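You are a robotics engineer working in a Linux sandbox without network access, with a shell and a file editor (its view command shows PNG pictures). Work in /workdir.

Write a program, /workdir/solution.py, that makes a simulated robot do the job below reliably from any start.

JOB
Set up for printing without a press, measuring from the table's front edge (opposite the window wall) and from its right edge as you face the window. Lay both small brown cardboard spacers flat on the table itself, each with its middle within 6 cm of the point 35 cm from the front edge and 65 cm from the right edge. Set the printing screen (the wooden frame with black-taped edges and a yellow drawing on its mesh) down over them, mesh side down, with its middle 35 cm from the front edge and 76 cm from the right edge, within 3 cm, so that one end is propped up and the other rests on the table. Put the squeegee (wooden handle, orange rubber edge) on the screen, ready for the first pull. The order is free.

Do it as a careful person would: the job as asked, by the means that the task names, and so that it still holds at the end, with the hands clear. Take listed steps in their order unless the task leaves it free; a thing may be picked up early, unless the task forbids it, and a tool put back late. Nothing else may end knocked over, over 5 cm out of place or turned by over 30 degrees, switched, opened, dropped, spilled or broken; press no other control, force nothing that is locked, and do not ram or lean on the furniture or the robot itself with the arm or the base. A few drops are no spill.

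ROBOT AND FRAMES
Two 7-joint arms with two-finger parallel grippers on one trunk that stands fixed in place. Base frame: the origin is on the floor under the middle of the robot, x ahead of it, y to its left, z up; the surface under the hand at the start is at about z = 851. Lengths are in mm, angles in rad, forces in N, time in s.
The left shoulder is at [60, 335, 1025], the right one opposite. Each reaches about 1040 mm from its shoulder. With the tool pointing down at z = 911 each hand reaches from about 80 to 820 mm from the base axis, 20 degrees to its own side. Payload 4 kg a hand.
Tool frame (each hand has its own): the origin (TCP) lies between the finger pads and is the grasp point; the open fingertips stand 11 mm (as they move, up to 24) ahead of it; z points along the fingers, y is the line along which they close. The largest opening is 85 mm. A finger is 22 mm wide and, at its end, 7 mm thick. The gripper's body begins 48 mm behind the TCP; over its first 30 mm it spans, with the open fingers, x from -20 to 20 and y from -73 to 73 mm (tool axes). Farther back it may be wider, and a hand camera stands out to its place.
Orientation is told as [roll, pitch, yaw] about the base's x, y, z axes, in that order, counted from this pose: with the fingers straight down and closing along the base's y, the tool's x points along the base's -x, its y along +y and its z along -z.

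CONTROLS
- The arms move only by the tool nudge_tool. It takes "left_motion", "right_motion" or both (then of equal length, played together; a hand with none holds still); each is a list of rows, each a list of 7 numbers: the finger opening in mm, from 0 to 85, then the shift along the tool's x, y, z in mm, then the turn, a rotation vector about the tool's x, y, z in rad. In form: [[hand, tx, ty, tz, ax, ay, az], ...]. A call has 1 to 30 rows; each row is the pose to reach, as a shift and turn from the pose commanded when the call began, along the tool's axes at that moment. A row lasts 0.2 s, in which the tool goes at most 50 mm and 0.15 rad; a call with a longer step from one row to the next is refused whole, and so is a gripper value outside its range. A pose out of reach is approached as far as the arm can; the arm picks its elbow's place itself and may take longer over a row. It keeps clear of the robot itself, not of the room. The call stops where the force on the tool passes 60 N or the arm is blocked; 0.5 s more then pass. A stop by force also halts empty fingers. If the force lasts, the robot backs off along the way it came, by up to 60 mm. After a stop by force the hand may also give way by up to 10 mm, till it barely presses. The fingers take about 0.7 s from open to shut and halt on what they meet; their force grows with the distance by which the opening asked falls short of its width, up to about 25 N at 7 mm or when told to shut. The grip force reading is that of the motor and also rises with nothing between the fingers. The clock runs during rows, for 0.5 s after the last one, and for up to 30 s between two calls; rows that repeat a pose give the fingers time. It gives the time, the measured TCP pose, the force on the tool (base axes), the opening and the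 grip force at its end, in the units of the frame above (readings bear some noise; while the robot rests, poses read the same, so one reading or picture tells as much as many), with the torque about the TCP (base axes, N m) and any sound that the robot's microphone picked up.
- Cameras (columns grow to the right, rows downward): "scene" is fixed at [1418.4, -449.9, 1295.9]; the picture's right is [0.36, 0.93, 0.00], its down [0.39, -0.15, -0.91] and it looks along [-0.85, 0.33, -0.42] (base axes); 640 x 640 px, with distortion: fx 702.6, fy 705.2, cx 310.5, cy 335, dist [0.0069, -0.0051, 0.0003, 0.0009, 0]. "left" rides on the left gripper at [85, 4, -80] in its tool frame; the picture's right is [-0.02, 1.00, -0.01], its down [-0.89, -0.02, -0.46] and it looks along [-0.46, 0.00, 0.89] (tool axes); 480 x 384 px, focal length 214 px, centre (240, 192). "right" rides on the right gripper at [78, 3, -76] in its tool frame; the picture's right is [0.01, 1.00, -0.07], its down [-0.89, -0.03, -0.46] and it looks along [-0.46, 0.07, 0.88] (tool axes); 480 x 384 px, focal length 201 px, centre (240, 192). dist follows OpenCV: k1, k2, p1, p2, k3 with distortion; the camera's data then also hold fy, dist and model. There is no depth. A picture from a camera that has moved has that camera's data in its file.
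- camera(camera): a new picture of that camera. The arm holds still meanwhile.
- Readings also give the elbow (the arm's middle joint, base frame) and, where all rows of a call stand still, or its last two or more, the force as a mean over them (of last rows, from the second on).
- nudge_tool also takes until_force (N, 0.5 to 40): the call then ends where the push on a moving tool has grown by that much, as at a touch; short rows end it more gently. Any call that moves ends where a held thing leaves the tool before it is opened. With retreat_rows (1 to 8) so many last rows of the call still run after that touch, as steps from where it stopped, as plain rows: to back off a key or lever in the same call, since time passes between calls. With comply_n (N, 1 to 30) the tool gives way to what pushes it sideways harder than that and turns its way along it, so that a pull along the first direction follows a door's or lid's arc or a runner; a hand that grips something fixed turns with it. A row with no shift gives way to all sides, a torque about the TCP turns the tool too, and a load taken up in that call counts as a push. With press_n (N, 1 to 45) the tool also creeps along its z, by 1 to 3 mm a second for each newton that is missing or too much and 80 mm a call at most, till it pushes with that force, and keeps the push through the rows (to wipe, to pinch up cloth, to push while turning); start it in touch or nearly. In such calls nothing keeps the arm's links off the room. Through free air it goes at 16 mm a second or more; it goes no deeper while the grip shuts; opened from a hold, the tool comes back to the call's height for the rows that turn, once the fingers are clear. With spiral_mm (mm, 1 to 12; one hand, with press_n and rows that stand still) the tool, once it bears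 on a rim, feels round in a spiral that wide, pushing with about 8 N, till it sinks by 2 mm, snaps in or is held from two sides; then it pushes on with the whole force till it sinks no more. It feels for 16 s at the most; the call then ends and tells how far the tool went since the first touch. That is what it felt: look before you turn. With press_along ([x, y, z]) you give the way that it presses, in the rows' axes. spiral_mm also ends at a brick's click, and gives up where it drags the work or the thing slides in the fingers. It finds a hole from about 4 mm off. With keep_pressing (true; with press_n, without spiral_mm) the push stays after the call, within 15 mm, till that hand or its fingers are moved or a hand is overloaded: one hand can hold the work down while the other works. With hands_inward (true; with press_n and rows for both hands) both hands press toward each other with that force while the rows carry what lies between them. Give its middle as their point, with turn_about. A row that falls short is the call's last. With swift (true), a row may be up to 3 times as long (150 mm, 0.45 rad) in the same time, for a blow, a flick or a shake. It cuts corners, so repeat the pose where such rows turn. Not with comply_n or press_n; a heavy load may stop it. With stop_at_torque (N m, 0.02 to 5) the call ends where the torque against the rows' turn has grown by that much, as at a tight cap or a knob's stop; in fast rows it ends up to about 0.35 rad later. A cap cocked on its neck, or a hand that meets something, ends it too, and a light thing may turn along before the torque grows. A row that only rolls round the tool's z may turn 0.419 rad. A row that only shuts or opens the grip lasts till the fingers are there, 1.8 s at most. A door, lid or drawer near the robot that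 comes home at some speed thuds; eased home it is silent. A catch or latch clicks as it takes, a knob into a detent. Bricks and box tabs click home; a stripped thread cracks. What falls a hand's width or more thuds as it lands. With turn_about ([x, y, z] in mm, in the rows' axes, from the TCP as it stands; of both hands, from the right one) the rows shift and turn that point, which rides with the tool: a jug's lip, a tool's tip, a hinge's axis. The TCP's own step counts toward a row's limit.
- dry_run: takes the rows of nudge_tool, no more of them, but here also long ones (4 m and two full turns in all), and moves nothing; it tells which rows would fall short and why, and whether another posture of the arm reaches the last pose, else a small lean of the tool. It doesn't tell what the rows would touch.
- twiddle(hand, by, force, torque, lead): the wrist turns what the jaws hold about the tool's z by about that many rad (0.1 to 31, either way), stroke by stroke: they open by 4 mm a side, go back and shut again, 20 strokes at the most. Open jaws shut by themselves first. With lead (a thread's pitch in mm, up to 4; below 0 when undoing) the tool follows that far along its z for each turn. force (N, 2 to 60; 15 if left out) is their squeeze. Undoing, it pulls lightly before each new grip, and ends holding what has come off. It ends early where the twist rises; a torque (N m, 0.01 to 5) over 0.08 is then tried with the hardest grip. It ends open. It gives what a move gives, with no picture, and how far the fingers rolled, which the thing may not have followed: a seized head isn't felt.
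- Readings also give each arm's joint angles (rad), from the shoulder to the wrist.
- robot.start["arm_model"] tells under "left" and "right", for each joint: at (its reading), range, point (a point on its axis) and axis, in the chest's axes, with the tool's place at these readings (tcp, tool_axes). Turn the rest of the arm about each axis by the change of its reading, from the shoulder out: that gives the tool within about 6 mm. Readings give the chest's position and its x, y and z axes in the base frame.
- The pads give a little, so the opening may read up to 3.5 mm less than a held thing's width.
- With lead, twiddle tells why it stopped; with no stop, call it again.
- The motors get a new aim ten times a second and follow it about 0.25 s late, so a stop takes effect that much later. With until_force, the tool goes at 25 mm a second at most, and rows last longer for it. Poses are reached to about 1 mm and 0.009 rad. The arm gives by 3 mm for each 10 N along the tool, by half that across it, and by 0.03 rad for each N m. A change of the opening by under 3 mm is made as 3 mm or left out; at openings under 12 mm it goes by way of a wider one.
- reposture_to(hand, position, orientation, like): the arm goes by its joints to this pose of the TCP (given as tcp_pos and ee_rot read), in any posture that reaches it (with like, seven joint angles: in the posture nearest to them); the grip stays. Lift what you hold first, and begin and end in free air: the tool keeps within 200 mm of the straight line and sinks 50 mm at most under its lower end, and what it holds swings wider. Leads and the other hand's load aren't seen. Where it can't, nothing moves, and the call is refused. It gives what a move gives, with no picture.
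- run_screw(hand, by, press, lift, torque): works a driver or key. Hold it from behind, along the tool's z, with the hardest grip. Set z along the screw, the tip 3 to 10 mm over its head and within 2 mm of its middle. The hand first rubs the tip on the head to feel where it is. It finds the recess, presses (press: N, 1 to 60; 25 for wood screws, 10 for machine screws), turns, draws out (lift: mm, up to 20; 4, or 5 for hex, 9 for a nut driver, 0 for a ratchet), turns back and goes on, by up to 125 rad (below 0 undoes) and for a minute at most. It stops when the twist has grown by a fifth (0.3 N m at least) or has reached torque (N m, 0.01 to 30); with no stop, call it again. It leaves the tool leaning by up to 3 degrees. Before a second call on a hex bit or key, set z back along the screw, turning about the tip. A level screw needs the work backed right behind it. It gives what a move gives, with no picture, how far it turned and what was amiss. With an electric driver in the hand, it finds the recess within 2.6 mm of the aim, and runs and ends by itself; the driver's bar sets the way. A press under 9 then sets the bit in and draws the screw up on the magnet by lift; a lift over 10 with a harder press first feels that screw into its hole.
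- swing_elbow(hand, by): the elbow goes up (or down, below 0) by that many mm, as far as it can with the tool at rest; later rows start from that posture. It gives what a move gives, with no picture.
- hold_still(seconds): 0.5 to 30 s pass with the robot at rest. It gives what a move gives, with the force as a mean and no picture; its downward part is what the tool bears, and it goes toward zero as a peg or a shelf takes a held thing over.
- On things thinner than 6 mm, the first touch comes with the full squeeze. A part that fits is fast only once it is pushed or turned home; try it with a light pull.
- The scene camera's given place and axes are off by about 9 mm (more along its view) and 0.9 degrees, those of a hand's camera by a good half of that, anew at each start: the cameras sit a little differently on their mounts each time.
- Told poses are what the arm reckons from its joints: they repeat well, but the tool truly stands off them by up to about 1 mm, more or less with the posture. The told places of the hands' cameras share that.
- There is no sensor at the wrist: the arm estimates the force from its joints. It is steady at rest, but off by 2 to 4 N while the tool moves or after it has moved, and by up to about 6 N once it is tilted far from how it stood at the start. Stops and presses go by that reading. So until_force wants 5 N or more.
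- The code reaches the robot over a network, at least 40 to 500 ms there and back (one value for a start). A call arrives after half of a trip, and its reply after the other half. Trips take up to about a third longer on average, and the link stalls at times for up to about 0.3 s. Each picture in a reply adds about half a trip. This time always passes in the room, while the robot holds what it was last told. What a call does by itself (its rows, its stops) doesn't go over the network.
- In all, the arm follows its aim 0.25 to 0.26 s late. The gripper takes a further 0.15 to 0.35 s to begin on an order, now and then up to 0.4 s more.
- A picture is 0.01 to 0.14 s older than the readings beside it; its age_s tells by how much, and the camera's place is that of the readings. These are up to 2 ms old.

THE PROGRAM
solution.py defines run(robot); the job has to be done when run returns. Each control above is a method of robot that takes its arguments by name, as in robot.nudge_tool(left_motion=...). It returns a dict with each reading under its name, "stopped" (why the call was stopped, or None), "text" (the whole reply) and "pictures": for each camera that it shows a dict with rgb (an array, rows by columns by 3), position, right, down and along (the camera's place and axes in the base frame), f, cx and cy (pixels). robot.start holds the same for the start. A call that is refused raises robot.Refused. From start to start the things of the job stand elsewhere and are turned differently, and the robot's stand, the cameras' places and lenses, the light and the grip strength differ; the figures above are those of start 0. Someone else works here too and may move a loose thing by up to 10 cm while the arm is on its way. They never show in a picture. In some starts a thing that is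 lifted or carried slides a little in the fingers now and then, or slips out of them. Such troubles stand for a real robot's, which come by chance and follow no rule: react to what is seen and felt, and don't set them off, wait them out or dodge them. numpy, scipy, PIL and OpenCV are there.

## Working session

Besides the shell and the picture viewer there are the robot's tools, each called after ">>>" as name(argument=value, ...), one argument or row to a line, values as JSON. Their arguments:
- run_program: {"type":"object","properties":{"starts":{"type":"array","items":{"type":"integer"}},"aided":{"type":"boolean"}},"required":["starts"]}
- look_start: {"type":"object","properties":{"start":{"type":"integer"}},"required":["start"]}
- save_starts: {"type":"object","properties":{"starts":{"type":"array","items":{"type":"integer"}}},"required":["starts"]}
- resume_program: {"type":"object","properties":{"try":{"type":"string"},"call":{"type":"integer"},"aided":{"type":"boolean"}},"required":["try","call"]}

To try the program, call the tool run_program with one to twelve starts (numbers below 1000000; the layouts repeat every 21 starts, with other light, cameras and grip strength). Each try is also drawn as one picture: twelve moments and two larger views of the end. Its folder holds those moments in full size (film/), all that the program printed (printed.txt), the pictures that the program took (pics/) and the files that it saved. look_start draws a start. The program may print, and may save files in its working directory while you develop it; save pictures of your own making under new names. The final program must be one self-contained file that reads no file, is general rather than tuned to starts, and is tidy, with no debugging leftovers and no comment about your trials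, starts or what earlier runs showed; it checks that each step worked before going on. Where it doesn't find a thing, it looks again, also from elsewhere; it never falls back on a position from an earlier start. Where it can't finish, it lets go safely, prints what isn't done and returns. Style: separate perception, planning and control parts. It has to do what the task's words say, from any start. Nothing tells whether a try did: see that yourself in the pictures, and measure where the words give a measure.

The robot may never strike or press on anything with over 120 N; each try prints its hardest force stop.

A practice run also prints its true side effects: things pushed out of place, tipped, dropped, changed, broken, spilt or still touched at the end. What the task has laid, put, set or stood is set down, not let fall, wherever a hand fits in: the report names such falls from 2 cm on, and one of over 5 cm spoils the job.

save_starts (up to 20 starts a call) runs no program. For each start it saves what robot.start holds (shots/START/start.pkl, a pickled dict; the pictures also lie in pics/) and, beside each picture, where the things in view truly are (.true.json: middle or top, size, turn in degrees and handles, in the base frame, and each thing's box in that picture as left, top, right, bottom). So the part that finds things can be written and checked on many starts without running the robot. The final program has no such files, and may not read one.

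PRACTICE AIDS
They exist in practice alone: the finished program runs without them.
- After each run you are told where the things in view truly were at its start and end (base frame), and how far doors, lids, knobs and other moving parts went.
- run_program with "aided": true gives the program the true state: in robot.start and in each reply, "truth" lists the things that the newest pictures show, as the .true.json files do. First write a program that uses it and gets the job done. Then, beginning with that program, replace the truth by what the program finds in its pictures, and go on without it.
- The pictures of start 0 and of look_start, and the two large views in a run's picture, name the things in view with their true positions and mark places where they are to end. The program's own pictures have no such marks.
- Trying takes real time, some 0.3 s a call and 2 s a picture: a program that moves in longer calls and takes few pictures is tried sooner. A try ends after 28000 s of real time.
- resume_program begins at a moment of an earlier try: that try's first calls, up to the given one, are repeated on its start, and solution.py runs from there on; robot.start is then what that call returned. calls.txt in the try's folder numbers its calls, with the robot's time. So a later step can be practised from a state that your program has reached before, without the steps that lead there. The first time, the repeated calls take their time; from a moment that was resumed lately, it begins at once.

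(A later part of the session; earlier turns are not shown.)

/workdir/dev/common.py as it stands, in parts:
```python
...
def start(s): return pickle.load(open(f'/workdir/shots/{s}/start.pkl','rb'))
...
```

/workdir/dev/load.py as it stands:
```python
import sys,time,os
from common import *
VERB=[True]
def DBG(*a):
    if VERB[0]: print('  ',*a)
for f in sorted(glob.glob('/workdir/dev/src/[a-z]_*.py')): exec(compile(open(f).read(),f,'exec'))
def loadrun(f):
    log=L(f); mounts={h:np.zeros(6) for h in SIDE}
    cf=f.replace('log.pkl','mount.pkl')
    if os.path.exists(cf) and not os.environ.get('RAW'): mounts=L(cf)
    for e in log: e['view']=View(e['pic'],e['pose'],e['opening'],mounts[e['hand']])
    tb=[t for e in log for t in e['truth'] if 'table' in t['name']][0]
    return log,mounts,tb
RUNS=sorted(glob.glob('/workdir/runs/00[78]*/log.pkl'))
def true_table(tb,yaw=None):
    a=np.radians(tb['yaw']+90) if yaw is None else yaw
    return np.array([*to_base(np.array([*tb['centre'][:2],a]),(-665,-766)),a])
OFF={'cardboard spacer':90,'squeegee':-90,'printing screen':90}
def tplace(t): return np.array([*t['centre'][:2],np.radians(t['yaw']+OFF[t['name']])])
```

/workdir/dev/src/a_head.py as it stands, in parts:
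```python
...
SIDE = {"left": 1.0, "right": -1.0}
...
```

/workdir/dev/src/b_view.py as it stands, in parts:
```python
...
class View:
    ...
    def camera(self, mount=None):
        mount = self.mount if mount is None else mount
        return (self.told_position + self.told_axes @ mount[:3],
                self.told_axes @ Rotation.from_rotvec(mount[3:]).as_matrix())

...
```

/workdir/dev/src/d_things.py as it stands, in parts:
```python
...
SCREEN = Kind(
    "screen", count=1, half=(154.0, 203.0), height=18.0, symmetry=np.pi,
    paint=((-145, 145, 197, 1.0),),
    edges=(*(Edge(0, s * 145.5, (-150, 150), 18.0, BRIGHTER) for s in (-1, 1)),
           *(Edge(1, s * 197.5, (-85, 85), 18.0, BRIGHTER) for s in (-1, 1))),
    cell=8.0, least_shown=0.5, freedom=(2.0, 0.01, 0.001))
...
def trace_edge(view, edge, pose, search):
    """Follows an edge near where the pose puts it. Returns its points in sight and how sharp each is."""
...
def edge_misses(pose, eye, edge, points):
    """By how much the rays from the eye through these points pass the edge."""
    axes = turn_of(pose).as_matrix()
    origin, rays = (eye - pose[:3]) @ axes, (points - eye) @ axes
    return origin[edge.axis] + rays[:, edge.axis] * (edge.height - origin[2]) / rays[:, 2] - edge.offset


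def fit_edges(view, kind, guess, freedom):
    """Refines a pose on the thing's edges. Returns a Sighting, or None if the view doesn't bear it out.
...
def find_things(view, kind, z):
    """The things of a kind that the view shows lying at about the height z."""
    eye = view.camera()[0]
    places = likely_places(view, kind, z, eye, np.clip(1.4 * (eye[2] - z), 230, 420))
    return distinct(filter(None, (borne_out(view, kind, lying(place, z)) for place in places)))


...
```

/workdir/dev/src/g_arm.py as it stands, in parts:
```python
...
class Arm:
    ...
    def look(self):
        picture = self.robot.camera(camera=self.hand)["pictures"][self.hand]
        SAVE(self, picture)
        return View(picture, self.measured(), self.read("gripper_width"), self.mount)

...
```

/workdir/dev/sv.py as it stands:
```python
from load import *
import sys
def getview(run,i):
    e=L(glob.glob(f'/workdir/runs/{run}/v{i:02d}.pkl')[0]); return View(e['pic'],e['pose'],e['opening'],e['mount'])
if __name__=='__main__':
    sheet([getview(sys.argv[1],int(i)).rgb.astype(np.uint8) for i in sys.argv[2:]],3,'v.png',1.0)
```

>>> run_program(
  starts=[1,2,3,4,17,18],
)

```text
start 1: the program ran to its end; ended at 299 s after 127 calls; force stops 0; side effects: none; picture: runs/012_start1/film.png
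truly, at the start (base frame, mm): cardboard spacer middle [429.0, 101.0, 849.0], turned 115.0 degrees; work table middle [910.0, 323.0, 422.0], turned -89.0 degrees; cardboard spacer middle [428.0, 328.0, 849.0], turned -122.0 degrees; printing screen middle [757.0, -157.0, 856.0], turned -76.0 degrees; squeegee middle [459.0, -244.0, 858.0], turned -176.0 degrees; short tape strip middle [635.0, 583.0, 852.0], its own corners [[624.0, 638.0, 849.0], [622.0, 530.0, 863.0], [646.0, 529.0, 860.0], [648.0, 637.0, 849.0]], 100% lying open; long tape strip middle [575.0, 647.0, 855.0], its own corners [[543.0, 784.0, 858.0], [562.0, 510.0, 880.0], [609.0, 511.0, 871.0], [591.0, 786.0, 861.0]], 100% lying open; short tape strip middle [677.0, 584.0, 850.0], its own corners [[655.0, 636.0, 849.0], [676.0, 529.0, 858.0], [699.0, 533.0, 854.0], [679.0, 640.0, 849.0]], 100% lying open; release paper middle [622.0, 648.0, 856.0], its own corners [[528.0, 796.0, 860.0], [550.0, 494.0, 890.0], [717.0, 499.0, 859.0], [696.0, 801.0, 884.0]], 100% lying open
truly, at the end (base frame, mm): work table middle [910.0, 323.0, 422.0], turned -89.0 degrees; printing screen middle [597.0, 292.0, 859.0], turned -88.0 degrees; squeegee middle [593.0, 361.0, 862.0], turned 1.0 degrees; long tape strip middle [575.0, 647.0, 855.0], its own corners [[543.0, 784.0, 858.0], [562.0, 510.0, 880.0], [609.0, 511.0, 871.0], [591.0, 786.0, 861.0]], 100% lying open; short tape strip middle [635.0, 583.0, 852.0], its own corners [[624.0, 638.0, 849.0], [622.0, 530.0, 863.0], [646.0, 529.0, 860.0], [648.0, 637.0, 849.0]], 100% lying open; release paper middle [622.0, 648.0, 856.0], its own corners [[528.0, 796.0, 860.0], [550.0, 494.0, 890.0], [717.0, 499.0, 859.0], [696.0, 801.0, 884.0]], 100% lying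 open; short tape strip middle [677.0, 584.0, 850.0], its own corners [[655.0, 636.0, 849.0], [676.0, 529.0, 858.0], [699.0, 533.0, 854.0], [679.0, 640.0, 849.0]], 100% lying open; short tape strip middle [627.0, 717.0, 851.0], its own corners [[607.0, 769.0, 858.0], [624.0, 661.0, 849.0], [647.0, 665.0, 849.0], [631.0, 772.0, 862.0]], 100% lying open; short tape strip middle [669.0, 718.0, 854.0], its own corners [[657.0, 772.0, 865.0], [657.0, 664.0, 848.0], [681.0, 663.0, 848.0], [681.0, 770.0, 869.0]], 100% lying open
29 290.82] by [-0.14 -0.66  1.03  0.   -0.   -0.  ] z -0.0 [ 0.    0.   14.11] shown 1.0
   PLAN squeegee right grasp [ 459.75 -259.71  872.13   -0.08    0.01   -3.08] release [346.86  23.28 872.07  -0.07   0.    -1.55] lift 14.1 to [ 80. 480.]
   view 24 right [ 458.2  -263.    911.     -0.07    0.01   -3.08] t 197.9
   free fit 0.2 [-0.3  -0.42]
   update squeegee uv [200.43 209.2 ] by [ 0.11  0.14 -0.15  0.01  0.01  0.  ] z -0.0 [-0.   -0.   93.75] shown 0.89
   take depth [ 0.02  0.15 -0.11 -0.   -0.    0.  ]
   width 79.6 23.6 [-1.6, 0.9, 0.0]
   set down [ 0.01  0.1  -1.45  0.   -0.    0.  ]
   view 25 right [409.3   24.6  987.8   -0.     0.3    0.02] t 221.9
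   free fit -0.1 [ 0.08 -0.69]
   update squeegee uv [ 79.83 479.79] by [-0.17 -0.22 -0.    0.   -0.    0.  ] z -0.0 [  0.    -0.   181.33] shown 0.98
   PLAN screen right grasp [ 619.51 -191.84  876.21   -0.      0.35   -1.32] release [456.37 286.65 879.02   0.     0.35  -1.55] lift 26.0 to [350. 742.]
   view 26 right [ 622.6  -206.6   912.8     0.      0.35   -1.33] t 225.9
   confirm (array([ 0.45,  0.11,  0.  , -0.  ,  0.  , -0.  ]), np.float64(0.0))
   take depth [ 0.06  0.04 -0.15  0.    0.    0.  ]
   width 28.8 23.7 [1.8, -0.9, -0.3]
   set down [ 0.25  0.2  -1.05  0.    0.    0.  ]
   view 27 left [ 503.6   289.   1141.7     0.      0.3     3.17] t 258.5
   free fit 3.1 [-0.4  0. ]
   update screen uv [349.33 742.71] by [-0.69  0.7   0.32 -0.01  0.    0.01] z 3.1 [-0.4   0.    1.68] shown 1.0
   PLAN squeegee left grasp [346.69  23.06 872.07   0.07   0.     1.59] release [593.66 376.22 876.07   0.07  -0.     3.16] lift 36.5 to [349.33 812.71]
   view 28 left [349.7   23.   911.7    0.07   0.     1.6 ] t 263.4
   free fit 0.3 [ 0.32 -0.56]
   update squeegee uv [ 79.86 479.44] by [ 0.03 -0.34  0.    0.   -0.    0.  ] z -0.0 [  0.    -0.   181.34] shown 0.81
   take depth [-0.04 -0.22 -0.05 -0.   -0.    0.  ]
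   width 79.6 23.4 [0.0, 0.7, 1.5]
   set down [ 0.53 -0.22  0.98 -0.    0.   -0.  ]
   view 29 left [592.3  439.9  992.    -0.     0.3    1.59] t 290.9
   free fit 3.6 [ 0.06 -1.21]
   update squeegee uv [348.8  811.27] by [-0.5  -1.45 -0.38  0.   -0.02 -0.  ] z 3.6 [  0.06  -1.21 271.29] shown 0.99
   view 30 left [ 503.6   290.   1142.3     0.01    0.3     3.17] t 294.9
   free fit 3.3 [-0.55  0.01]
   update screen uv [348.86 742.87] by [-0.47  0.15  0.17 -0.    0.   -0.  ] z 3.3 [-0.55  0.01  1.67] shown 1.0
Done: the screen is propped on both spacers, with the squeegee on it.

start 2: the program ran to its end; ended at 309 s after 133 calls; force stops 0; side effects: none; picture: runs/012_start2/film.png
truly, at the start (base frame, mm): cardboard spacer middle [424.0, 119.0, 859.0], turned -157.0 degrees; work table middle [914.0, 360.0, 432.0], turned -85.0 degrees; cardboard spacer middle [384.0, 286.0, 859.0], turned 43.0 degrees; printing screen middle [806.0, -90.0, 866.0], turned -72.0 degrees; squeegee middle [432.0, -63.0, 868.0], turned -123.0 degrees; short tape strip middle [623.0, 602.0, 862.0], its own corners [[608.0, 656.0, 859.0], [613.0, 548.0, 873.0], [637.0, 548.0, 870.0], [632.0, 657.0, 859.0]], 100% lying open; long tape strip middle [559.0, 661.0, 865.0], its own corners [[518.0, 796.0, 867.0], [555.0, 524.0, 890.0], [602.0, 528.0, 881.0], [565.0, 801.0, 871.0]], 100% lying open; short tape strip middle [664.0, 605.0, 860.0], its own corners [[639.0, 655.0, 859.0], [667.0, 550.0, 868.0], [690.0, 555.0, 864.0], [662.0, 661.0, 859.0]], 100% lying open; release paper middle [606.0, 665.0, 866.0], its own corners [[502.0, 807.0, 870.0], [544.0, 508.0, 900.0], [710.0, 523.0, 869.0], [669.0, 823.0, 894.0]], 100% lying open
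truly, at the end (base frame, mm): work table middle [914.0, 360.0, 432.0], turned -85.0 degrees; printing screen middle [603.0, 306.0, 869.0], turned -85.0 degrees; squeegee middle [595.0, 377.0, 872.0], turned 5.0 degrees; long tape strip middle [559.0, 661.0, 865.0], its own corners [[518.0, 796.0, 867.0], [555.0, 524.0, 890.0], [602.0, 528.0, 881.0], [565.0, 801.0, 871.0]], 100% lying open; short tape strip middle [623.0, 602.0, 862.0], its own corners [[608.0, 656.0, 859.0], [613.0, 548.0, 873.0], [637.0, 548.0, 870.0], [632.0, 657.0, 859.0]], 100% lying open; release paper middle [606.0, 665.0, 866.0], its own corners [[502.0, 807.0, 870.0], [544.0, 508.0, 900.0], [710.0, 523.0, 869.0], [669.0, 823.0, 894.0]], 100% lying open; short tape strip middle [664.0, 605.0, 860.0], its own corners [[639.0, 655.0, 859.0], [667.0, 550.0, 868.0], [690.0, 555.0, 864.0], [662.0, 661.0, 859.0]], 100% lying open; short tape strip middle [606.0, 735.0, 861.0], its own corners [[583.0, 786.0, 868.0], [606.0, 679.0, 859.0], [630.0, 684.0, 858.0], [606.0, 790.0, 872.0]], 100% lying open; short tape strip middle [648.0, 738.0, 863.0], its own corners [[633.0, 791.0, 875.0], [639.0, 683.0, 858.0], [663.0, 685.0, 858.0], [657.0, 791.0, 879.0]], 100% lying open
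queegee uv [200.16 386.52] by [54.39  4.42 -3.82 -0.02 -0.03  0.  ] z 0.0 [ -0.     0.   147.25] shown 0.98
   PLAN squeegee right grasp [496.96 -66.61 882.22  -0.07   0.    -2.14] release [371.27  25.   882.22  -0.07   0.    -1.48] lift 14.0 to [ 80. 480.]
   view 27 right [498.7  -68.   922.4   -0.07   0.    -2.14] t 215.9
   free fit 0.5 [-0.43 -0.66]
   update squeegee uv [200.43 386.3 ] by [ 0.29 -0.19 -0.   -0.   -0.    0.  ] z 0.0 [ -0.    -0.   147.34] shown 0.89
   take depth [-0.02  0.08 -0.01  0.    0.   -0.  ]
   width 79.6 38.9 [0.6, 0.3, -0.3]
   set down [ 0.13 -0.07  0.99 -0.    0.   -0.  ]
   view 28 right [433.6   30.7  998.     0.     0.3    0.09] t 236.6
   free fit 0.7 [ 0.11 -0.9 ]
   update squeegee uv [ 79.95 480.  ] by [-0.05 -0.01  0.   -0.   -0.   -0.  ] z 0.0 [ -0.    -0.   184.89] shown 0.99
   PLAN screen right grasp [ 671.42 -132.55  886.37   -0.      0.35   -1.26] release [463.42 294.94 889.17   0.     0.35  -1.48] lift 26.0 to [350. 742.]
   view 29 right [ 675.4  -146.    924.3     0.      0.35   -1.26] t 240.2
   confirm (array([0.18, 0.06, 0.  , 0.  , 0.  , 0.  ]), np.float64(0.0))
   take depth [0.06 0.1  0.07 0.   0.   0.  ]
   width 28.9 39.8 [2.2, -0.8, 0.5]
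   set down [ 0.26  0.2  -1.24  0.   -0.    0.  ]
   view 30 left [ 511.2   300.   1151.1    -0.      0.3     3.23] t 272.1
   free fit 3.1 [-0.61  0.  ]
   update screen uv [348.87 741.29] by [-1.06 -0.81  0.27 -0.01  0.    0.  ] z 3.1 [-0.61  0.    5.23] shown 1.0
   PLAN squeegee left grasp [371.22  24.95 882.22   0.07  -0.     1.66] release [594.27 391.79 886.22   0.07   0.     3.23] lift 37.2 to [348.87 811.29]
   view 31 left [373.9   24.1  923.4    0.07   0.     1.65] t 276.4
   free fit 0.7 [ 0.37 -0.35]
   update squeegee uv [ 80.34 479.43] by [ 0.45 -0.53  0.   -0.   -0.   -0.  ] z 0.0 [ -0.    -0.   184.67] shown 0.9
   take depth [ 0.01 -0.11  0.32  0.    0.    0.  ]
   width 79.2 39.3 [0.7, 0.2, 1.7]
   set down [ 0.06 -0.79  1.94 -0.    0.   -0.  ]
   view 32 left [ 589.2   454.7  1002.4    -0.      0.3     1.66] t 301.5
   free fit 3.5 [ 0.1  -1.25]
   update squeegee uv [348.36 809.99] by [-0.39 -1.34 -0.48  0.   -0.02 -0.  ] z 3.5 [  0.1   -1.25 274.84] shown 0.99
   view 33 left [ 510.    299.3  1151.7    -0.      0.3     3.23] t 304.9
   free fit 3.9 [-0.61  0.  ]
   update screen uv [348.48 740.93] by [-0.36 -0.39  0.84  0.   -0.    0.  ] z 3.9 [-0.61  0.    5.28] shown 1.0
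Done: the screen is propped on both spacers, with the squeegee on it.

start 3: the program ran to its end; ended at 1527 s after 620 calls; force stops 0; side effects: none; picture: runs/012_start3/film.png
truly, at the start (base frame, mm): cardboard spacer middle [517.0, 4.0, 847.0], turned -107.0 degrees; work table middle [978.0, 313.0, 420.0], turned -84.0 degrees; cardboard spacer middle [498.0, 132.0, 847.0], turned -171.0 degrees; printing screen middle [845.0, -151.0, 854.0], turned -72.0 degrees; squeegee middle [518.0, -168.0, 856.0], turned -82.0 degrees
truly, at the end (base frame, mm): cardboard spacer middle [621.0, 145.0, 847.0], turned -80.0 degrees; work table middle [978.0, 313.0, 420.0], turned -84.0 degrees; cardboard spacer middle [690.0, 166.0, 847.0], turned -84.0 degrees; printing screen middle [708.0, -153.0, 854.0], turned -84.0 degrees; squeegee middle [426.0, -29.0, 856.0], turned -84.0 degrees
truly, parts that move: pressure roller turns from 0 (shut) to 360 (open) degrees: 0 at the start, 0 to 0 on the way, 0 at the end
 -0.02,  0.  , -0.  ,  0.  ,  0.  ]), np.float64(0.0))
   take depth [0.21 0.12 0.22 0.   0.   0.  ]
   width 28.7 42.8 [2.2, -0.5, 0.8]
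   set down [ 0.52  0.15 -1.18  0.   -0.    0.  ]
   view 93 left [ 576.9   248.8  1138.5    -0.01    0.3     3.24] t 1416.0
   free fit 3.3 [-0.21 -0.  ]
   update screen uv [350.25 741.06] by [ 0.34 -0.91  0.49 -0.   -0.    0.  ] z 3.3 [-0.21 -0.    5.83] shown 1.0
   PLAN screen left grasp [528.57 244.5  876.85  -0.     0.35   1.67] release [ 569.02 -164.32  873.57   -0.      0.35    1.67] lift 22.7 to [350. 330.]
   view 94 left [526.7  258.5  914.4    0.     0.36   1.68] t 1420.3
   confirm (array([ 0.34,  0.04,  0.  , -0.  ,  0.  , -0.  ]), np.float64(0.0))
   take depth [ 0.19 -0.    0.08  0.    0.    0.  ]
   width 28.7 43.0 [-2.1, 0.6, 1.0]
   set down [ 0.2   0.01 -1.12 -0.   -0.   -0.  ]
   view 95 right [ 616.4  -160.5  1133.8     0.      0.3    -3.04] t 1451.3
   free fit -0.5 [0.13 0.  ]
   update screen uv [349.31 331.44] by [-0.83  1.36 -0.    0.    0.    0.  ] z -0.0 [0.   0.   5.83] shown 0.98
   PLAN screen right grasp [ 568.47 -165.75  873.56    0.     -0.35   -4.61] release [528.45 243.21 876.37   0.    -0.35  -4.61] lift 26.0 to [350. 742.]
   view 96 right [ 569.4  -180.2   910.3     0.     -0.35   -4.61] t 1456.4
   confirm (array([0.01, 0.  , 0.  , 0.  , 0.  , 0.  ]), np.float64(0.0))
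   take depth [-0.17 -0.02 -0.14 -0.    0.    0.  ]
   width 28.7 43.0 [0.9, -2.1, 4.7]
   set down [ 0.34  0.21 -1.39 -0.    0.   -0.  ]
   view 97 left [ 575.5   248.8  1137.2     0.      0.29    3.24] t 1488.7
   free fit 2.9 [-0.28 -0.  ]
   update screen uv [350.15 741.27] by [ 0.22 -0.71  0.08 -0.   -0.    0.  ] z 2.9 [-0.28 -0.    5.77] shown 0.98
   PLAN screen left grasp [528.43 244.87 876.43  -0.     0.35   1.67] release [ 569.02 -164.32  873.57   -0.      0.35    1.67] lift 23.1 to [350. 330.]
   view 98 left [527.2  258.7  913.     0.     0.35   1.67] t 1493.0
   confirm (array([-0.05, -0.  ,  0.  , -0.  ,  0.  , -0.  ]), np.float64(0.0))
   take depth [-0.07  0.01 -0.13 -0.    0.    0.  ]
   width 28.7 42.9 [-2.0, -0.1, 3.0]
   set down [-0.1  -0.05 -1.63 -0.   -0.   -0.  ]
   view 99 right [ 616.7  -160.3  1135.6    -0.      0.3    -3.04] t 1522.6
   free fit -0.4 [0.12 0.  ]
   update screen uv [347.89 331.4 ] by [-2.24  1.19 -0.    0.    0.    0.  ] z -0.0 [0.   0.   5.77] shown 1.0
Stopped: the things don't end up where they are put. Not done: propping the screen on them, putting the squeegee on it.

start 4: the program ran to its end; ended at 1371 s after 606 calls; force stops 0; side effects: none; picture: runs/012_start4/film.png
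truly, at the start (base frame, mm): cardboard spacer middle [482.0, 35.0, 855.0], turned -143.0 degrees; work table middle [1004.0, 251.0, 428.0], turned -93.0 degrees; cardboard spacer middle [520.0, 117.0, 855.0], turned -103.0 degrees; printing screen middle [787.0, -234.0, 862.0], turned -80.0 degrees; squeegee middle [426.0, -111.0, 864.0], turned 91.0 degrees
truly, at the end (base frame, mm): work table middle [1004.0, 251.0, 428.0], turned -93.0 degrees; printing screen middle [688.0, 239.0, 865.0], turned -93.0 degrees; squeegee middle [407.0, -7.0, 864.0], turned 87.0 degrees; long tape strip middle [693.0, 598.0, 861.0], its own corners [[670.0, 737.0, 863.0], [670.0, 463.0, 888.0], [717.0, 460.0, 879.0], [718.0, 736.0, 867.0]], 100% lying open; release paper middle [740.0, 595.0, 862.0], its own corners [[656.0, 750.0, 866.0], [657.0, 448.0, 898.0], [824.0, 441.0, 868.0], [824.0, 743.0, 890.0]], 100% lying open; short tape strip middle [748.0, 530.0, 858.0], its own corners [[741.0, 586.0, 854.0], [732.0, 478.0, 871.0], [755.0, 475.0, 868.0], [765.0, 583.0, 855.0]], 100% lying open; short tape strip middle [750.0, 664.0, 857.0], its own corners [[734.0, 718.0, 864.0], [742.0, 609.0, 855.0], [766.0, 611.0, 854.0], [757.0, 719.0, 867.0]], 100% lying open; short tape strip middle [790.0, 528.0, 856.0], its own corners [[772.0, 581.0, 855.0], [785.0, 473.0, 865.0], [808.0, 475.0, 861.0], [796.0, 584.0, 855.0]], 100% lying open
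truly, parts that move: pressure roller turns from 0 (shut) to 360 (open) degrees: 0 at the start, 0 to 0 on the way, 0 at the end
.    0.    0.  ]
   view 91 right [ 577.8  -163.2  1145.3    -0.01    0.3    -3.19] t 1266.8
   free fit 1.2 [ 0.35 -0.  ]
   update screen uv [348.49 332.47] by [-1.39  2.53  0.    0.   -0.    0.  ] z 0.0 [ 0.   -0.   -2.57] shown 1.0
   PLAN screen left grasp [ 527.53 -159.75  879.8     0.      0.      4.67] release [548.09 249.5  882.6    0.     0.     4.67] lift 26.0 to [350. 742.]
   view 92 left [ 527.7  -160.    920.6     0.     -0.      4.67] t 1276.7
   confirm (array([ 0.71, -0.03,  0.  , -0.  ,  0.  ,  0.  ]), np.float64(0.0))
   take depth [-0.01 -0.04  0.09 -0.   -0.    0.  ]
   width 28.8 22.9 [0.7, 0.4, 0.8]
   set down [ 0.74  0.2   3.21  0.01  0.   -0.  ]
   view 93 left [ 596.1  247.6 1147.     0.     0.3    3.1] t 1300.7
   free fit 3.1 [ 0.44 -0.01]
   update screen uv [348.15 740.83] by [-1.9  -1.09  0.33  0.01 -0.    0.01] z 3.1 [ 0.44 -0.01 -2.22] shown 0.98
   PLAN screen left grasp [546.13 247.12 882.91  -0.    -0.01   1.53] release [ 528.93 -162.05  879.8     0.      0.      1.52] lift 22.9 to [350. 330.]
   view 94 left [546.3  246.3  923.1    0.    -0.01   1.53] t 1304.7
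   confirm (array([ 1.23, -0.07,  0.  ,  0.  ,  0.  , -0.01]), np.float64(0.0))
   take depth [-0.13  0.03 -0.12  0.    0.   -0.  ]
   width 28.8 22.6 [1.4, 1.9, 0.2]
   miss left [ 528.93 -162.05  877.8     0.      0.      1.52] [ 1.67 -0.55  4.6  -0.   -0.    0.  ]  [-0.7, 2.8, 6.5] [] [0.77, 1.075, -0.143, 0.611, 0.129, 1.461, 0.761]
   set down [ 1.67 -0.55  2.6  -0.   -0.    0.  ]
   view 95 right [ 576.4  -164.2  1144.6     0.      0.3    -3.19] t 1333.4
   free fit 1.1 [ 0.37 -0.  ]
   update screen uv [350.09 333.45] by [ 0.25  3.45  0.    0.   -0.    0.  ] z 0.0 [ 0.  -0.  -2.4] shown 1.0
   PLAN screen left grasp [ 529.16 -159.24  879.8     0.      0.      4.67] release [548.09 249.5  882.6    0.     0.     4.67] lift 26.0 to [350. 742.]
   view 96 left [ 528.5  -158.2   917.2     0.      0.      4.67] t 1343.3
   confirm (array([ 0.49, -0.02,  0.  , -0.  ,  0.  ,  0.  ]), np.float64(0.0))
   take depth [-0.08  0.07 -0.27 -0.    0.    0.  ]
   width 28.8 23.4 [-1.7, 0.7, 2.3]
   set down [ 0.51 -0.15 -1.37  0.    0.    0.  ]
   view 97 left [ 596.6  247.5 1146.1    0.     0.3    3.1] t 1367.7
   free fit 3.3 [ 0.49 -0.01]
   update screen uv [347.64 739.64] by [-2.46 -2.25  0.54  0.01 -0.    0.01] z 3.3 [ 0.49 -0.01 -2.12] shown 0.98
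Stopped: the things don't end up where they are put. Not done: propping the screen on them, putting the squeegee on it.

start 17: the program ran to its end; ended at 1499 s after 622 calls; force stops 0; side effects: none; picture: runs/012_start17/film.png
truly, at the start (base frame, mm): cardboard spacer middle [518.0, 27.0, 856.0], turned -91.0 degrees; work table middle [1030.0, 152.0, 429.0], turned -95.0 degrees; cardboard spacer middle [566.0, 120.0, 856.0], turned -113.0 degrees; printing screen middle [768.0, -308.0, 863.0], turned -82.0 degrees; squeegee middle [385.0, -378.0, 865.0], turned 95.0 degrees
truly, at the end (base frame, mm): cardboard spacer middle [632.0, 57.0, 856.0], turned -93.0 degrees; work table middle [1030.0, 152.0, 429.0], turned -95.0 degrees; cardboard spacer middle [712.0, 54.0, 856.0], turned -96.0 degrees; printing screen middle [679.0, -258.0, 863.0], turned -95.0 degrees; squeegee middle [385.0, -378.0, 865.0], turned 95.0 degrees; long tape strip middle [733.0, 510.0, 862.0], its own corners [[715.0, 650.0, 864.0], [705.0, 376.0, 890.0], [752.0, 372.0, 881.0], [763.0, 647.0, 868.0]], 100% lying open; release paper middle [780.0, 506.0, 863.0], its own corners [[702.0, 663.0, 867.0], [692.0, 362.0, 900.0], [858.0, 348.0, 868.0], [869.0, 650.0, 890.0]], 100% lying open; short tape strip middle [792.0, 574.0, 858.0], its own corners [[778.0, 628.0, 865.0], [782.0, 519.0, 855.0], [806.0, 520.0, 855.0], [802.0, 629.0, 868.0]], 100% lying open
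 0.  , -0.  ]), np.float64(0.0))
   take depth [-0.08  0.07 -0.09 -0.   -0.    0.  ]
   width 28.8 22.6 [-0.9, -0.9, 1.7]
   set down [ 0.32  0.06 -1.08  0.   -0.    0.  ]
   view 112 left [ 621.7   161.9  1146.8    -0.      0.29    3.06] t 1390.5
   free fit 2.8 [ 0.14 -0.  ]
   update screen uv [349.45 741.07] by [-0.63 -0.87  0.04  0.   -0.    0.01] z 2.8 [ 0.14 -0.   -4.4 ] shown 1.0
   PLAN screen left grasp [574.28 165.58 885.55  -0.     0.35   1.49] release [ 539.82 -242.74  882.72    0.      0.35    1.49] lift 23.2 to [350. 330.]
   view 113 left [574.2  179.   922.    -0.     0.34   1.5 ] t 1394.4
   confirm (array([ 0.59, -0.05,  0.  , -0.  ,  0.  , -0.01]), np.float64(0.0))
   take depth [-0.2   0.13 -0.05 -0.   -0.    0.  ]
   width 28.8 22.8 [2.7, -0.1, 1.7]
   set down [ 0.29 -0.05 -1.02 -0.    0.   -0.  ]
   view 114 right [ 587.2  -247.7  1143.7    -0.      0.3    -3.23] t 1425.7
   free fit -0.2 [0.3 0. ]
   update screen uv [349.03 331.35] by [-0.85  1.42 -0.    0.    0.   -0.  ] z -0.0 [ 0.    0.   -5.16] shown 1.0
   PLAN screen right grasp [ 538.81 -243.14  882.72   -0.      0.35   -1.66] release [574.82 165.3  885.52   0.     0.35  -1.66] lift 26.0 to [350. 742.]
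   view 115 right [ 536.8  -256.7   919.5    -0.01    0.35   -1.66] t 1429.7
   confirm (array([ 0.34, -0.03,  0.  , -0.  ,  0.  , -0.  ]), np.float64(0.0))
   take depth [-0.03  0.04 -0.    0.    0.   -0.  ]
   width 28.8 23.1 [-0.3, -2.3, -2.0]
   set down [ 0.23  0.12 -1.11  0.    0.    0.  ]
   view 116 left [ 621.4   162.4  1146.8     0.01    0.3     3.06] t 1459.4
   free fit 2.5 [-0.1 -0. ]
   update screen uv [347.97 741.65] by [-2.06 -0.17 -0.29 -0.   -0.    0.01] z 2.5 [-0.1  -0.   -4.21] shown 1.0
   PLAN screen left grasp [572.83 165.94 885.22  -0.     0.35   1.5 ] release [ 539.82 -242.74  882.72    0.      0.35    1.49] lift 23.5 to [350. 330.]
   view 117 left [573.   179.6  921.7   -0.     0.35   1.5 ] t 1463.3
   confirm (array([ 0.61, -0.05,  0.  , -0.  ,  0.  , -0.  ]), np.float64(0.0))
   take depth [-0.01  0.11 -0.13 -0.   -0.    0.  ]
   width 28.8 22.6 [0.0, 0.3, -0.4]
   set down [ 0.26 -0.17 -1.26 -0.    0.   -0.  ]
   view 118 right [ 587.7  -247.3  1144.1     0.      0.3    -3.22] t 1494.9
   free fit 0.0 [ 0.23 -0.  ]
   update screen uv [349.02 330.68] by [-0.91  0.76 -0.    0.    0.   -0.01] z -0.0 [ 0.    0.   -5.24] shown 1.0
Stopped: the things don't end up where they are put. Not done: propping the screen on them, putting the squeegee on it.

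start 18: the program ran to its end; ended at 1489 s after 561 calls; force stops 0; side effects: none; picture: runs/012_start18/film.png
truly, at the start (base frame, mm): cardboard spacer middle [503.0, -36.0, 855.0], turned -19.0 degrees; work table middle [1002.0, 286.0, 428.0], turned -88.0 degrees; cardboard spacer middle [456.0, 111.0, 855.0], turned -91.0 degrees; printing screen middle [880.0, -189.0, 862.0], turned -76.0 degrees; squeegee middle [460.0, -330.0, 864.0], turned 170.0 degrees
truly, at the end (base frame, mm): work table middle [1002.0, 286.0, 428.0], turned -88.0 degrees; printing screen middle [689.0, 254.0, 865.0], turned -88.0 degrees; squeegee middle [427.0, -15.0, 864.0], turned 91.0 degrees; long tape strip middle [667.0, 608.0, 861.0], its own corners [[631.0, 745.0, 863.0], [657.0, 471.0, 887.0], [704.0, 474.0, 878.0], [678.0, 748.0, 867.0]], 100% lying open; release paper middle [714.0, 610.0, 862.0], its own corners [[616.0, 756.0, 866.0], [646.0, 456.0, 897.0], [812.0, 464.0, 865.0], [783.0, 765.0, 890.0]], 100% lying open; short tape strip middle [728.0, 546.0, 858.0], its own corners [[716.0, 601.0, 854.0], [717.0, 493.0, 869.0], [741.0, 492.0, 866.0], [740.0, 601.0, 855.0]], 100% lying open; short tape strip middle [717.0, 680.0, 857.0], its own corners [[696.0, 732.0, 864.0], [715.0, 624.0, 855.0], [738.0, 628.0, 854.0], [719.0, 735.0, 868.0]], 100% lying open; short tape strip middle [770.0, 548.0, 855.0], its own corners [[747.0, 599.0, 855.0], [770.0, 493.0, 864.0], [793.0, 497.0, 860.0], [770.0, 604.0, 855.0]], 100% lying open; short tape strip middle [759.0, 682.0, 859.0], its own corners [[746.0, 735.0, 871.0], [748.0, 627.0, 854.0], [772.0, 628.0, 854.0], [769.0, 735.0, 874.0]], 100% lying open
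truly, parts that move: pressure roller turns from 0 (shut) to 360 (open) degrees: 0 at the start, 0 to 0 on the way, 0 at the end
 to [350. 742.]
   view 99 right [ 560.6  -176.8   918.9     0.     -0.35   -4.69] t 1369.5
   confirm (array([-0.75, -0.02,  0.  ,  0.  , -0.  ,  0.  ]), np.float64(0.0))
   take depth [ 0.13 -0.04 -0.17  0.    0.   -0.  ]
   width 28.8 22.3 [0.1, -1.1, 1.2]
   set down [ 0.34  0.26 -0.94 -0.   -0.    0.  ]
   reposture right [-0.935, 0.335, -0.592, 1.276, 0.182, 1.585, 1.71]
      -> [-0.557, 0.281, -0.023, 1.286, 0.005, 1.576, 1.873] [ 430.  -549.6 1120.4   -0.     0.    -1.8]
   view 100 left [ 596.6   249.9  1145.6     0.      0.3     3.17] t 1407.6
   free fit 3.5 [ 0.03 -0.01]
   update screen uv [349.79 743.98] by [-0.26  1.97  0.71  0.   -0.    0.02] z 3.5 [ 0.03 -0.01  2.67] shown 0.98
   PLAN screen left grasp [548.9  249.52 885.46  -0.     0.35   1.62] release [ 560.57 -161.64  881.97   -0.      0.35    1.6 ] lift 22.5 to [350. 330.]
   view 101 left [548.   263.8  922.1   -0.     0.34   1.61] t 1412.0
   confirm (array([-3.99, -0.3 ,  0.  , -0.  ,  0.  ,  0.03]), np.float64(0.0))
   take depth [-0.   -0.04 -0.14  0.    0.   -0.  ]
   width 28.8 22.8 [1.1, 0.4, 1.6]
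   miss left [ 560.57 -161.64  879.97   -0.      0.35    1.6 ] [ 1.53 -0.86  4.33 -0.   -0.   -0.  ]  [0.0, 1.1, 4.8] [] [0.56, 0.935, -0.237, 0.986, -0.084, 1.002, 0.901]
   set down [ 1.53 -0.86  2.33 -0.   -0.   -0.  ]
   miss left [ 561.65 -148.88  921.87   -0.      0.35    1.6 ] [-0.25  0.78 -4.57  0.    0.    0.  ]  [-0.8, 1.0, 0.0] [] [0.539, 0.883, -0.244, 0.984, -0.087, 1.061, 0.902]
   view 102 right [ 607.   -160.6  1141.7     0.      0.3    -3.11] t 1443.8
   free fit 0.2 [ 0.12 -0.  ]
   update screen uv [351.03 329.19] by [ 1.05 -0.78  0.    0.   -0.   -0.  ] z 0.0 [ 0.   -0.    1.38] shown 0.95
   PLAN screen right grasp [ 561.67 -164.36  881.97   -0.     -0.35   -4.69] release [549.16 247.74 884.77   0.    -0.35  -4.68] lift 26.0 to [350. 742.]
   view 103 right [ 561.3  -179.2   918.     -0.     -0.35   -4.69] t 1449.3
   confirm (array([-0.73, -0.02,  0.  ,  0.  , -0.  ,  0.  ]), np.float64(0.0))
   take depth [-0.26 -0.16 -0.26  0.    0.   -0.  ]
   width 28.8 23.1 [0.6, 1.0, 1.4]
   set down [ 0.13  0.41 -1.03 -0.   -0.    0.  ]
   view 104 left [ 596.4   250.2  1146.8     0.      0.3     3.17] t 1484.3
   free fit 3.6 [ 0.04 -0.01]
   update screen uv [349.47 744.  ] by [-0.59  1.98  0.78  0.   -0.    0.01] z 3.6 [ 0.04 -0.01  2.26] shown 0.98
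Stopped: the things don't end up where they are put. Not done: propping the screen on them, putting the squeegee on it.
```

```bash
cd /workdir/dev; python rep.py 012 | cut -c1-220 | awk '/^==/{n=0} n++<12'; cat > t_tilt.py <<'E'
from sv import *
np.set_printoptions(suppress=True,precision=2,linewidth=220)
print({tuple(sorted(start(s)['pictures'][h])) for s in range(40) for h in SIDE})
for run,i,z in (('012_start18',104,853),('012_start18',102,853),('012_start4',97,853),('012_start4',95,853),('012_start2',30,857)):
    v=getview(run,i); s=find_things(v,SCREEN,z)[0]
    t=fit_edges(v,SCREEN,s.pose,(10,0.1,0.001)); print(run,i,s.pose[2]-z,np.degrees(s.pose[3:]),t.pose[2]-z,np.degrees(t.pose[3:]))
    p=s.pose.copy(); p[3]=0
    for e in SCREEN.edges:
        pts,sh=trace_edge(v,e,p,6); print('    ',edge_misses(p,v.camera()[0],e,pts).round(1))
E
python t_tilt.py; python sv.py 012_start18 104 102 101
```

```text
== 012_start1 views 31 plans spL spL spL sqR scR sqL | Done: the screen is propped on both spacers, with the squeegee on it.
      reposture left [1.936, -0.379, 2.185, 1.314, 0.305, 1.602, 1.641]
   NOTHING in    view 17 left [426.7  327.   909.7    0.     0.     2.58] t 153.9
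   moved    update spacer uv [205.6  872.53] by [21.46 91.36 -0.    0.    0.    0.01] z 0.0 [  0.     0.   -31.48] show
== 012_start2 views 34 plans spL spL sqR sqR scR sqL | Done: the screen is propped on both spacers, with the squeegee on it.
      reposture left [-1.229, 0.518, -1.229, 1.262, 0.487, 1.679, 1.445]
      reposture right [-0.105, 0.309, 0.632, 1.3, -0.178, 1.593, 2.053]
   NOTHING in    view 14 left [ 286.9   339.6  1148.2    -0.      0.3     3.23] t 113.2
   NOTHING in    view 15 left [ 555.9   362.2  1148.3    -0.      0.3     3.23] t 115.6
   NOTHING in    view 25 right [442.8  -70.7  926.1   -0.04  -0.02  -2.14] t 206.7
   moved    update squeegee uv [200.16 386.52] by [54.39  4.42 -3.82 -0.02 -0.03  0.  ] z 0.0 [ -0.     0.   147.25] sh
== 012_start3 views 100 plans spL spL sqR scR scL scR scL scR scL scR scL scR scL scR scL scR scL scR scL scR scL scL scR sqL sqL scL scR scL scR scL scR scL scR scL scR scL scR scL scR scL | Stopped: the things don't en
      reposture left [-1.154, 0.435, -1.005, 1.265, 0.361, 1.632, 1.555]
      reposture left [-0.176, 0.291, 0.524, 1.302, -0.143, 1.588, 2.019]
      reposture right [-0.946, 0.344, -0.607, 1.272, 0.188, 1.59, 1.707]
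      reposture right [-0.948, 0.339, -0.611, 1.278, 0.188, 1.587, 1.705]
      reposture left [-0.164, 0.298, 0.543, 1.299, -0.148, 1.59, 2.026]
      reposture right [-0.922, 0.332, -0.571, 1.276, 0.175, 1.588, 1.717]
      reposture right [-0.955, 0.344, -0.634, 1.271, 0.206, 1.592, 1.698]
== 012_start4 views 98 plans spL spL spL sqR scR scL scL scL scL scL scL scL scL scL scL scL scL scL scL scL scL scL scL scL scL scL scL scL scL scL scL scL scL scL scL scL scL scL scL scL | Stopped: the things don't end
   NOTHING in    view 17 left [481.9   35.9  915.7    0.    -0.     2.21] t 130.9
   moved    update spacer uv [168.7  614.33] by [19.48 88.52 -0.    0.    0.   -0.03] z -0.0 [  0.    -0.   -54.68] sho
      miss right [548.03 248.27 882.92   0.    -0.35  -4.76] [ 0.57  1.03  5.48 -0.   -0.    0.  ]  [-0.3, 1.3, 4.6] [] [0.93, 1.077, 0.538, 0.705, -0.771, 1.239, -2.135]
   early    set down [ 0.57  1.03  3.48 -0.   -0.    0.  ]
      miss right [547.92 235.39 925.92  -0.    -0.35  -4.76] [-0.52 -0.99 -5.32  0.   -0.    0.  ]  [-0.2, 1.3, -0.6] [] [0.923, 1.016, 0.539, 0.733, -0.754, 1.274, -2.126]
      miss right [ 448.78 -424.5  1094.     -0.     -0.06   -2.27] [-1.98  0.6   3.5   0.   -0.   -0.  ]  [0.7, 0.1, -0.4] [] [0.051, 0.222, 0.328, 1.449, -0.017, 1.504, 1.136]
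      reposture right [0.051, 0.222, 0.328, 1.449, -0.017, 1.504, 1.136]
      miss left [ 528.93 -162.05  877.8     0.      0.      1.52] [ 1.27 -0.55  5.3  -0.01  0.   -0.  ]  [-2.5, 1.9, 5.3] [] [0.74, 1.075, -0.251, 0.623, 0.223, 1.452, 0.731]
   early    set down [ 1.27 -0.55  3.3  -0.01  0.   -0.  ]
      miss left [ 529.69 -162.45  923.1    -0.      0.      1.52] [-0.59  0.45 -5.1   0.    0.    0.  ]  [-0.7, 0.2, 0.4] [] [0.747, 1.058, -0.251, 0.548, 0.218, 1.543, 0.74]
      miss left [ 430.   550.  1120.     0.     0.     1.8] [-1.9  -1.4   4.5   0.   -0.01  0.01]  [-0.8, 1.1, 2.2] [] [-0.534, 0.272, -0.002, 1.285, 0.009, 1.581, 1.869]
== 012_start17 views 119 plans spL spL spL spL spR spL scR scL scR scL scR scL scR scL scR scL scR scL scR scL scR scL scR scL scR scL scR scL scR scL scR scL scR scL scR scL scR scL scR scL | Stopped: the things don't e
   NOTHING in    view 15 left [563.6  120.4  916.6    0.     0.15   2.75] t 115.1
   NOTHING in    view 16 left [498.2  147.7  955.     0.     0.3    2.75] t 117.5
   NOTHING in    view 18 left [551.   125.9  916.8   -0.01   0.15   2.75] t 126.5
   NOTHING in    view 19 left [499.   147.9  955.4    0.     0.3    2.75] t 128.8
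   NOTHING in    view 21 left [563.7  120.2  916.7    0.     0.15   2.75] t 137.9
   NOTHING in    view 22 left [498.2  148.1  955.3    0.     0.3    2.75] t 140.2
   NOTHING in    view 23 left [538.7   52.1  954.8    0.     0.3    4.32] t 144.8
   NOTHING in    view 25 left [568.6  119.3  917.5   -0.     0.3    2.75] t 156.8
   NOTHING in    view 26 left [498.4  147.1  955.    -0.     0.3    2.75] t 159.1
      miss right [686.71  64.66 958.1    0.     0.09  -2.36] [31.69 -4.06 -0.6   0.01 -0.47  1.96]  [-1.5, 0.5, 1.6] ['ar as the arm can: row 5 (row 5: joint 4 at its end (1 is at the shoulder); short by 2.0 mm and 0.122
   NOTHING in    view 29 right [671.3   66.3  954.4    0.     0.3   -3.23] t 201.7
== 012_start18 views 105 plans spL spL spL spL spL spL spL spL spL sqR scR scR scL scL scR scR scL scR scL scR scL scR scL scR scL scR scL scR scL scR scL scR scL scR scL scR scL scR scL scR | Stopped: the things don't e
   NOTHING in    view 14 left [ 376.    302.1  1144.9     0.      0.3     3.17] t 120.0
   NOTHING in    view 15 left [ 645.2   309.3  1144.      0.      0.3     3.16] t 123.1
   NOTHING in    view 16 left [ 644.     34.3  1143.4    -0.01    0.3     3.17] t 126.2
   NOTHING in    view 17 left [ 384.    -18.   1143.9    -0.      0.3     3.17] t 153.3
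   NOTHING in    view 18 right [ 393.1  -336.4  1144.8     0.      0.3    -3.11] t 161.8
      reposture right [-0.888, 0.323, -0.515, 1.274, 0.154, 1.587, 1.742]
   NOTHING in    view 21 left [456.7  111.4  915.     0.    -0.     3.12] t 206.1
   NOTHING in    view 22 left [383.2  112.7  953.8   -0.     0.3    3.12] t 209.0
   NOTHING in    view 24 left [456.6  111.2  915.5    0.    -0.    -0.02] t 224.9
   NOTHING in    view 26 left [442.5  111.2  915.2   -0.     0.    -0.01] t 230.8
   NOTHING in    view 28 left [456.5  111.2  915.6    0.    -0.    -0.01] t 236.8
{('age_s', 'along', 'cx', 'cy', 'down', 'f', 'position', 'rgb', 'right')}
012_start18 104 2.7922657001770403 [-0.02 -0.01  2.22] 2.9369429424068585 [ 0.07 -0.02  2.26]
     [-1.1 -0.4 -0.6  0.3 -0.  -0.5 -0.1 -3.4 -4.  -3.6 -2.6 -2.1 -2.4 -2.5 -2.6 -1.9]
     [ 0.7  0.8  0.5  0.5  1.4  2.   1.  -0.1 -0.4 -0.1  0.1  0.4  0.6  0.8  0.6  0.4]
     [ 1.1  1.   0.8  0.4  0.1 -0.2 -0.1  0.8  0.8  0.5  0.3 -0.  -0.1 -0.4 -0.1  0.1]
     [-0.4 -0.1  0.4 -0.2 -0.3 -0.4 -0.5 -0.4  0.   0.1 -0.4 -0.3 -0.1 -1.  -0.9 -0.4]
012_start18 102 -0.45495544059076565 [ 0.13 -0.    1.4 ] -0.4431657505305111 [ 0.19 -0.01  1.42]
     [-0.4 -0.  -0.1  0.1 -0.  -0.1 -0.1 -0.1 -0.1 -0.   0.2  0.1 -4.1 -5.1 -3.6 -3.5]
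     [-0.1 -0.2  0.   0.2  0.9  1.2  0.6 -0.3 -0.7 -0.7 -0.2  0.5  0.7  0.6  0.5  0.3]
     [ 0.8  0.4  0.2 -0.1 -0.2 -0.3  0.1  0.9  0.9  0.8  0.7  0.6  0.3  0.2  0.1  0.2]
     [ 0.   0.3  0.7  0.4 -0.2 -0.4 -0.1  0.2 -0.  -0.2 -0.1  0.3  0.  -0.2 -0.3  0.6]
012_start4 97 2.7569356979420263 [ 0.48 -0.01 -2.12] 2.9643472684684866 [ 0.87 -0.01 -2.08]
     [-0.2 -0.5 -0.2  0.4  1.   0.2  0.4 -3.6 -3.9 -3.  -1.7 -1.6 -1.9 -2.3 -1.7 -1.2]
     [ 0.4  0.4  0.1  0.3  0.8  1.9  1.5 -0.3 -0.4  0.3 -0.   1.1  1.   1.3  1.3  0.9]
     [2.  2.1 1.5 0.8 0.9 1.  0.5 1.1 1.6 1.7 1.1 1.3 0.7 0.9 0.3 0.8]
     [ 0.7  1.2  1.7  0.5  0.9 -0.2  0.2  0.6 -0.3 -0.1  0.3  0.6 -0.7 -0.4 -0.4  0.3]
012_start4 95 0.6338469311855306 [ 0.37 -0.   -2.32] 0.6907876157312103 [ 0.57 -0.   -2.28]
     [ 0.1  0.2  0.1  0.2  0.  -0.2 -0.4 -0.6 -0.3  0.2  0.5  0.2 -3.3 -3.1 -3.  -3.3]
     [-0.3 -0.3 -0.3 -0.3  1.   1.3  0.9 -0.3 -0.5 -0.3 -0.3  0.3  1.2  0.9  0.9  0.9]
     [ 1.3  1.1  0.6  0.3 -0.1 -0.2  0.5  0.9  1.4  1.1  0.9  1.   1.   0.7  0.5  0.9]
     [ 0.4  0.9  1.1  0.6  0.5  0.3  0.4  0.3  0.1  0.4  0.6  0.4 -0.2  0.1  0.2  0.6]
012_start2 30 2.754441105617275 [-0.6  -0.    5.23] 2.7943436299763107 [-0.85  0.    5.19]
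     [-1.4 -0.5 -0.2 -0.2 -0.2 -0.3 -0.3 -0.5 -0.3 -0.3 -2.3 -2.4  1.1  0.9  0.7  0.2]
     [ 1.1  1.1  0.7  0.3  1.6  1.8  0.6 -0.6 -0.6 -0.5 -0.3 -0.   0.1 -0.1 -0.9 -0.9]
     [-0.6 -0.5 -0.8 -1.4 -1.9 -1.8 -1.4 -0.3 -0.3 -0.3 -0.2 -0.6 -0.7 -1.2 -1.2 -0.5]
     [-0.9 -0.7 -0.4 -0.6 -1.4 -1.6 -0.9 -0.8 -1.  -1.2 -1.3 -0.8 -0.9 -1.1 -1.4 -0.4]
```

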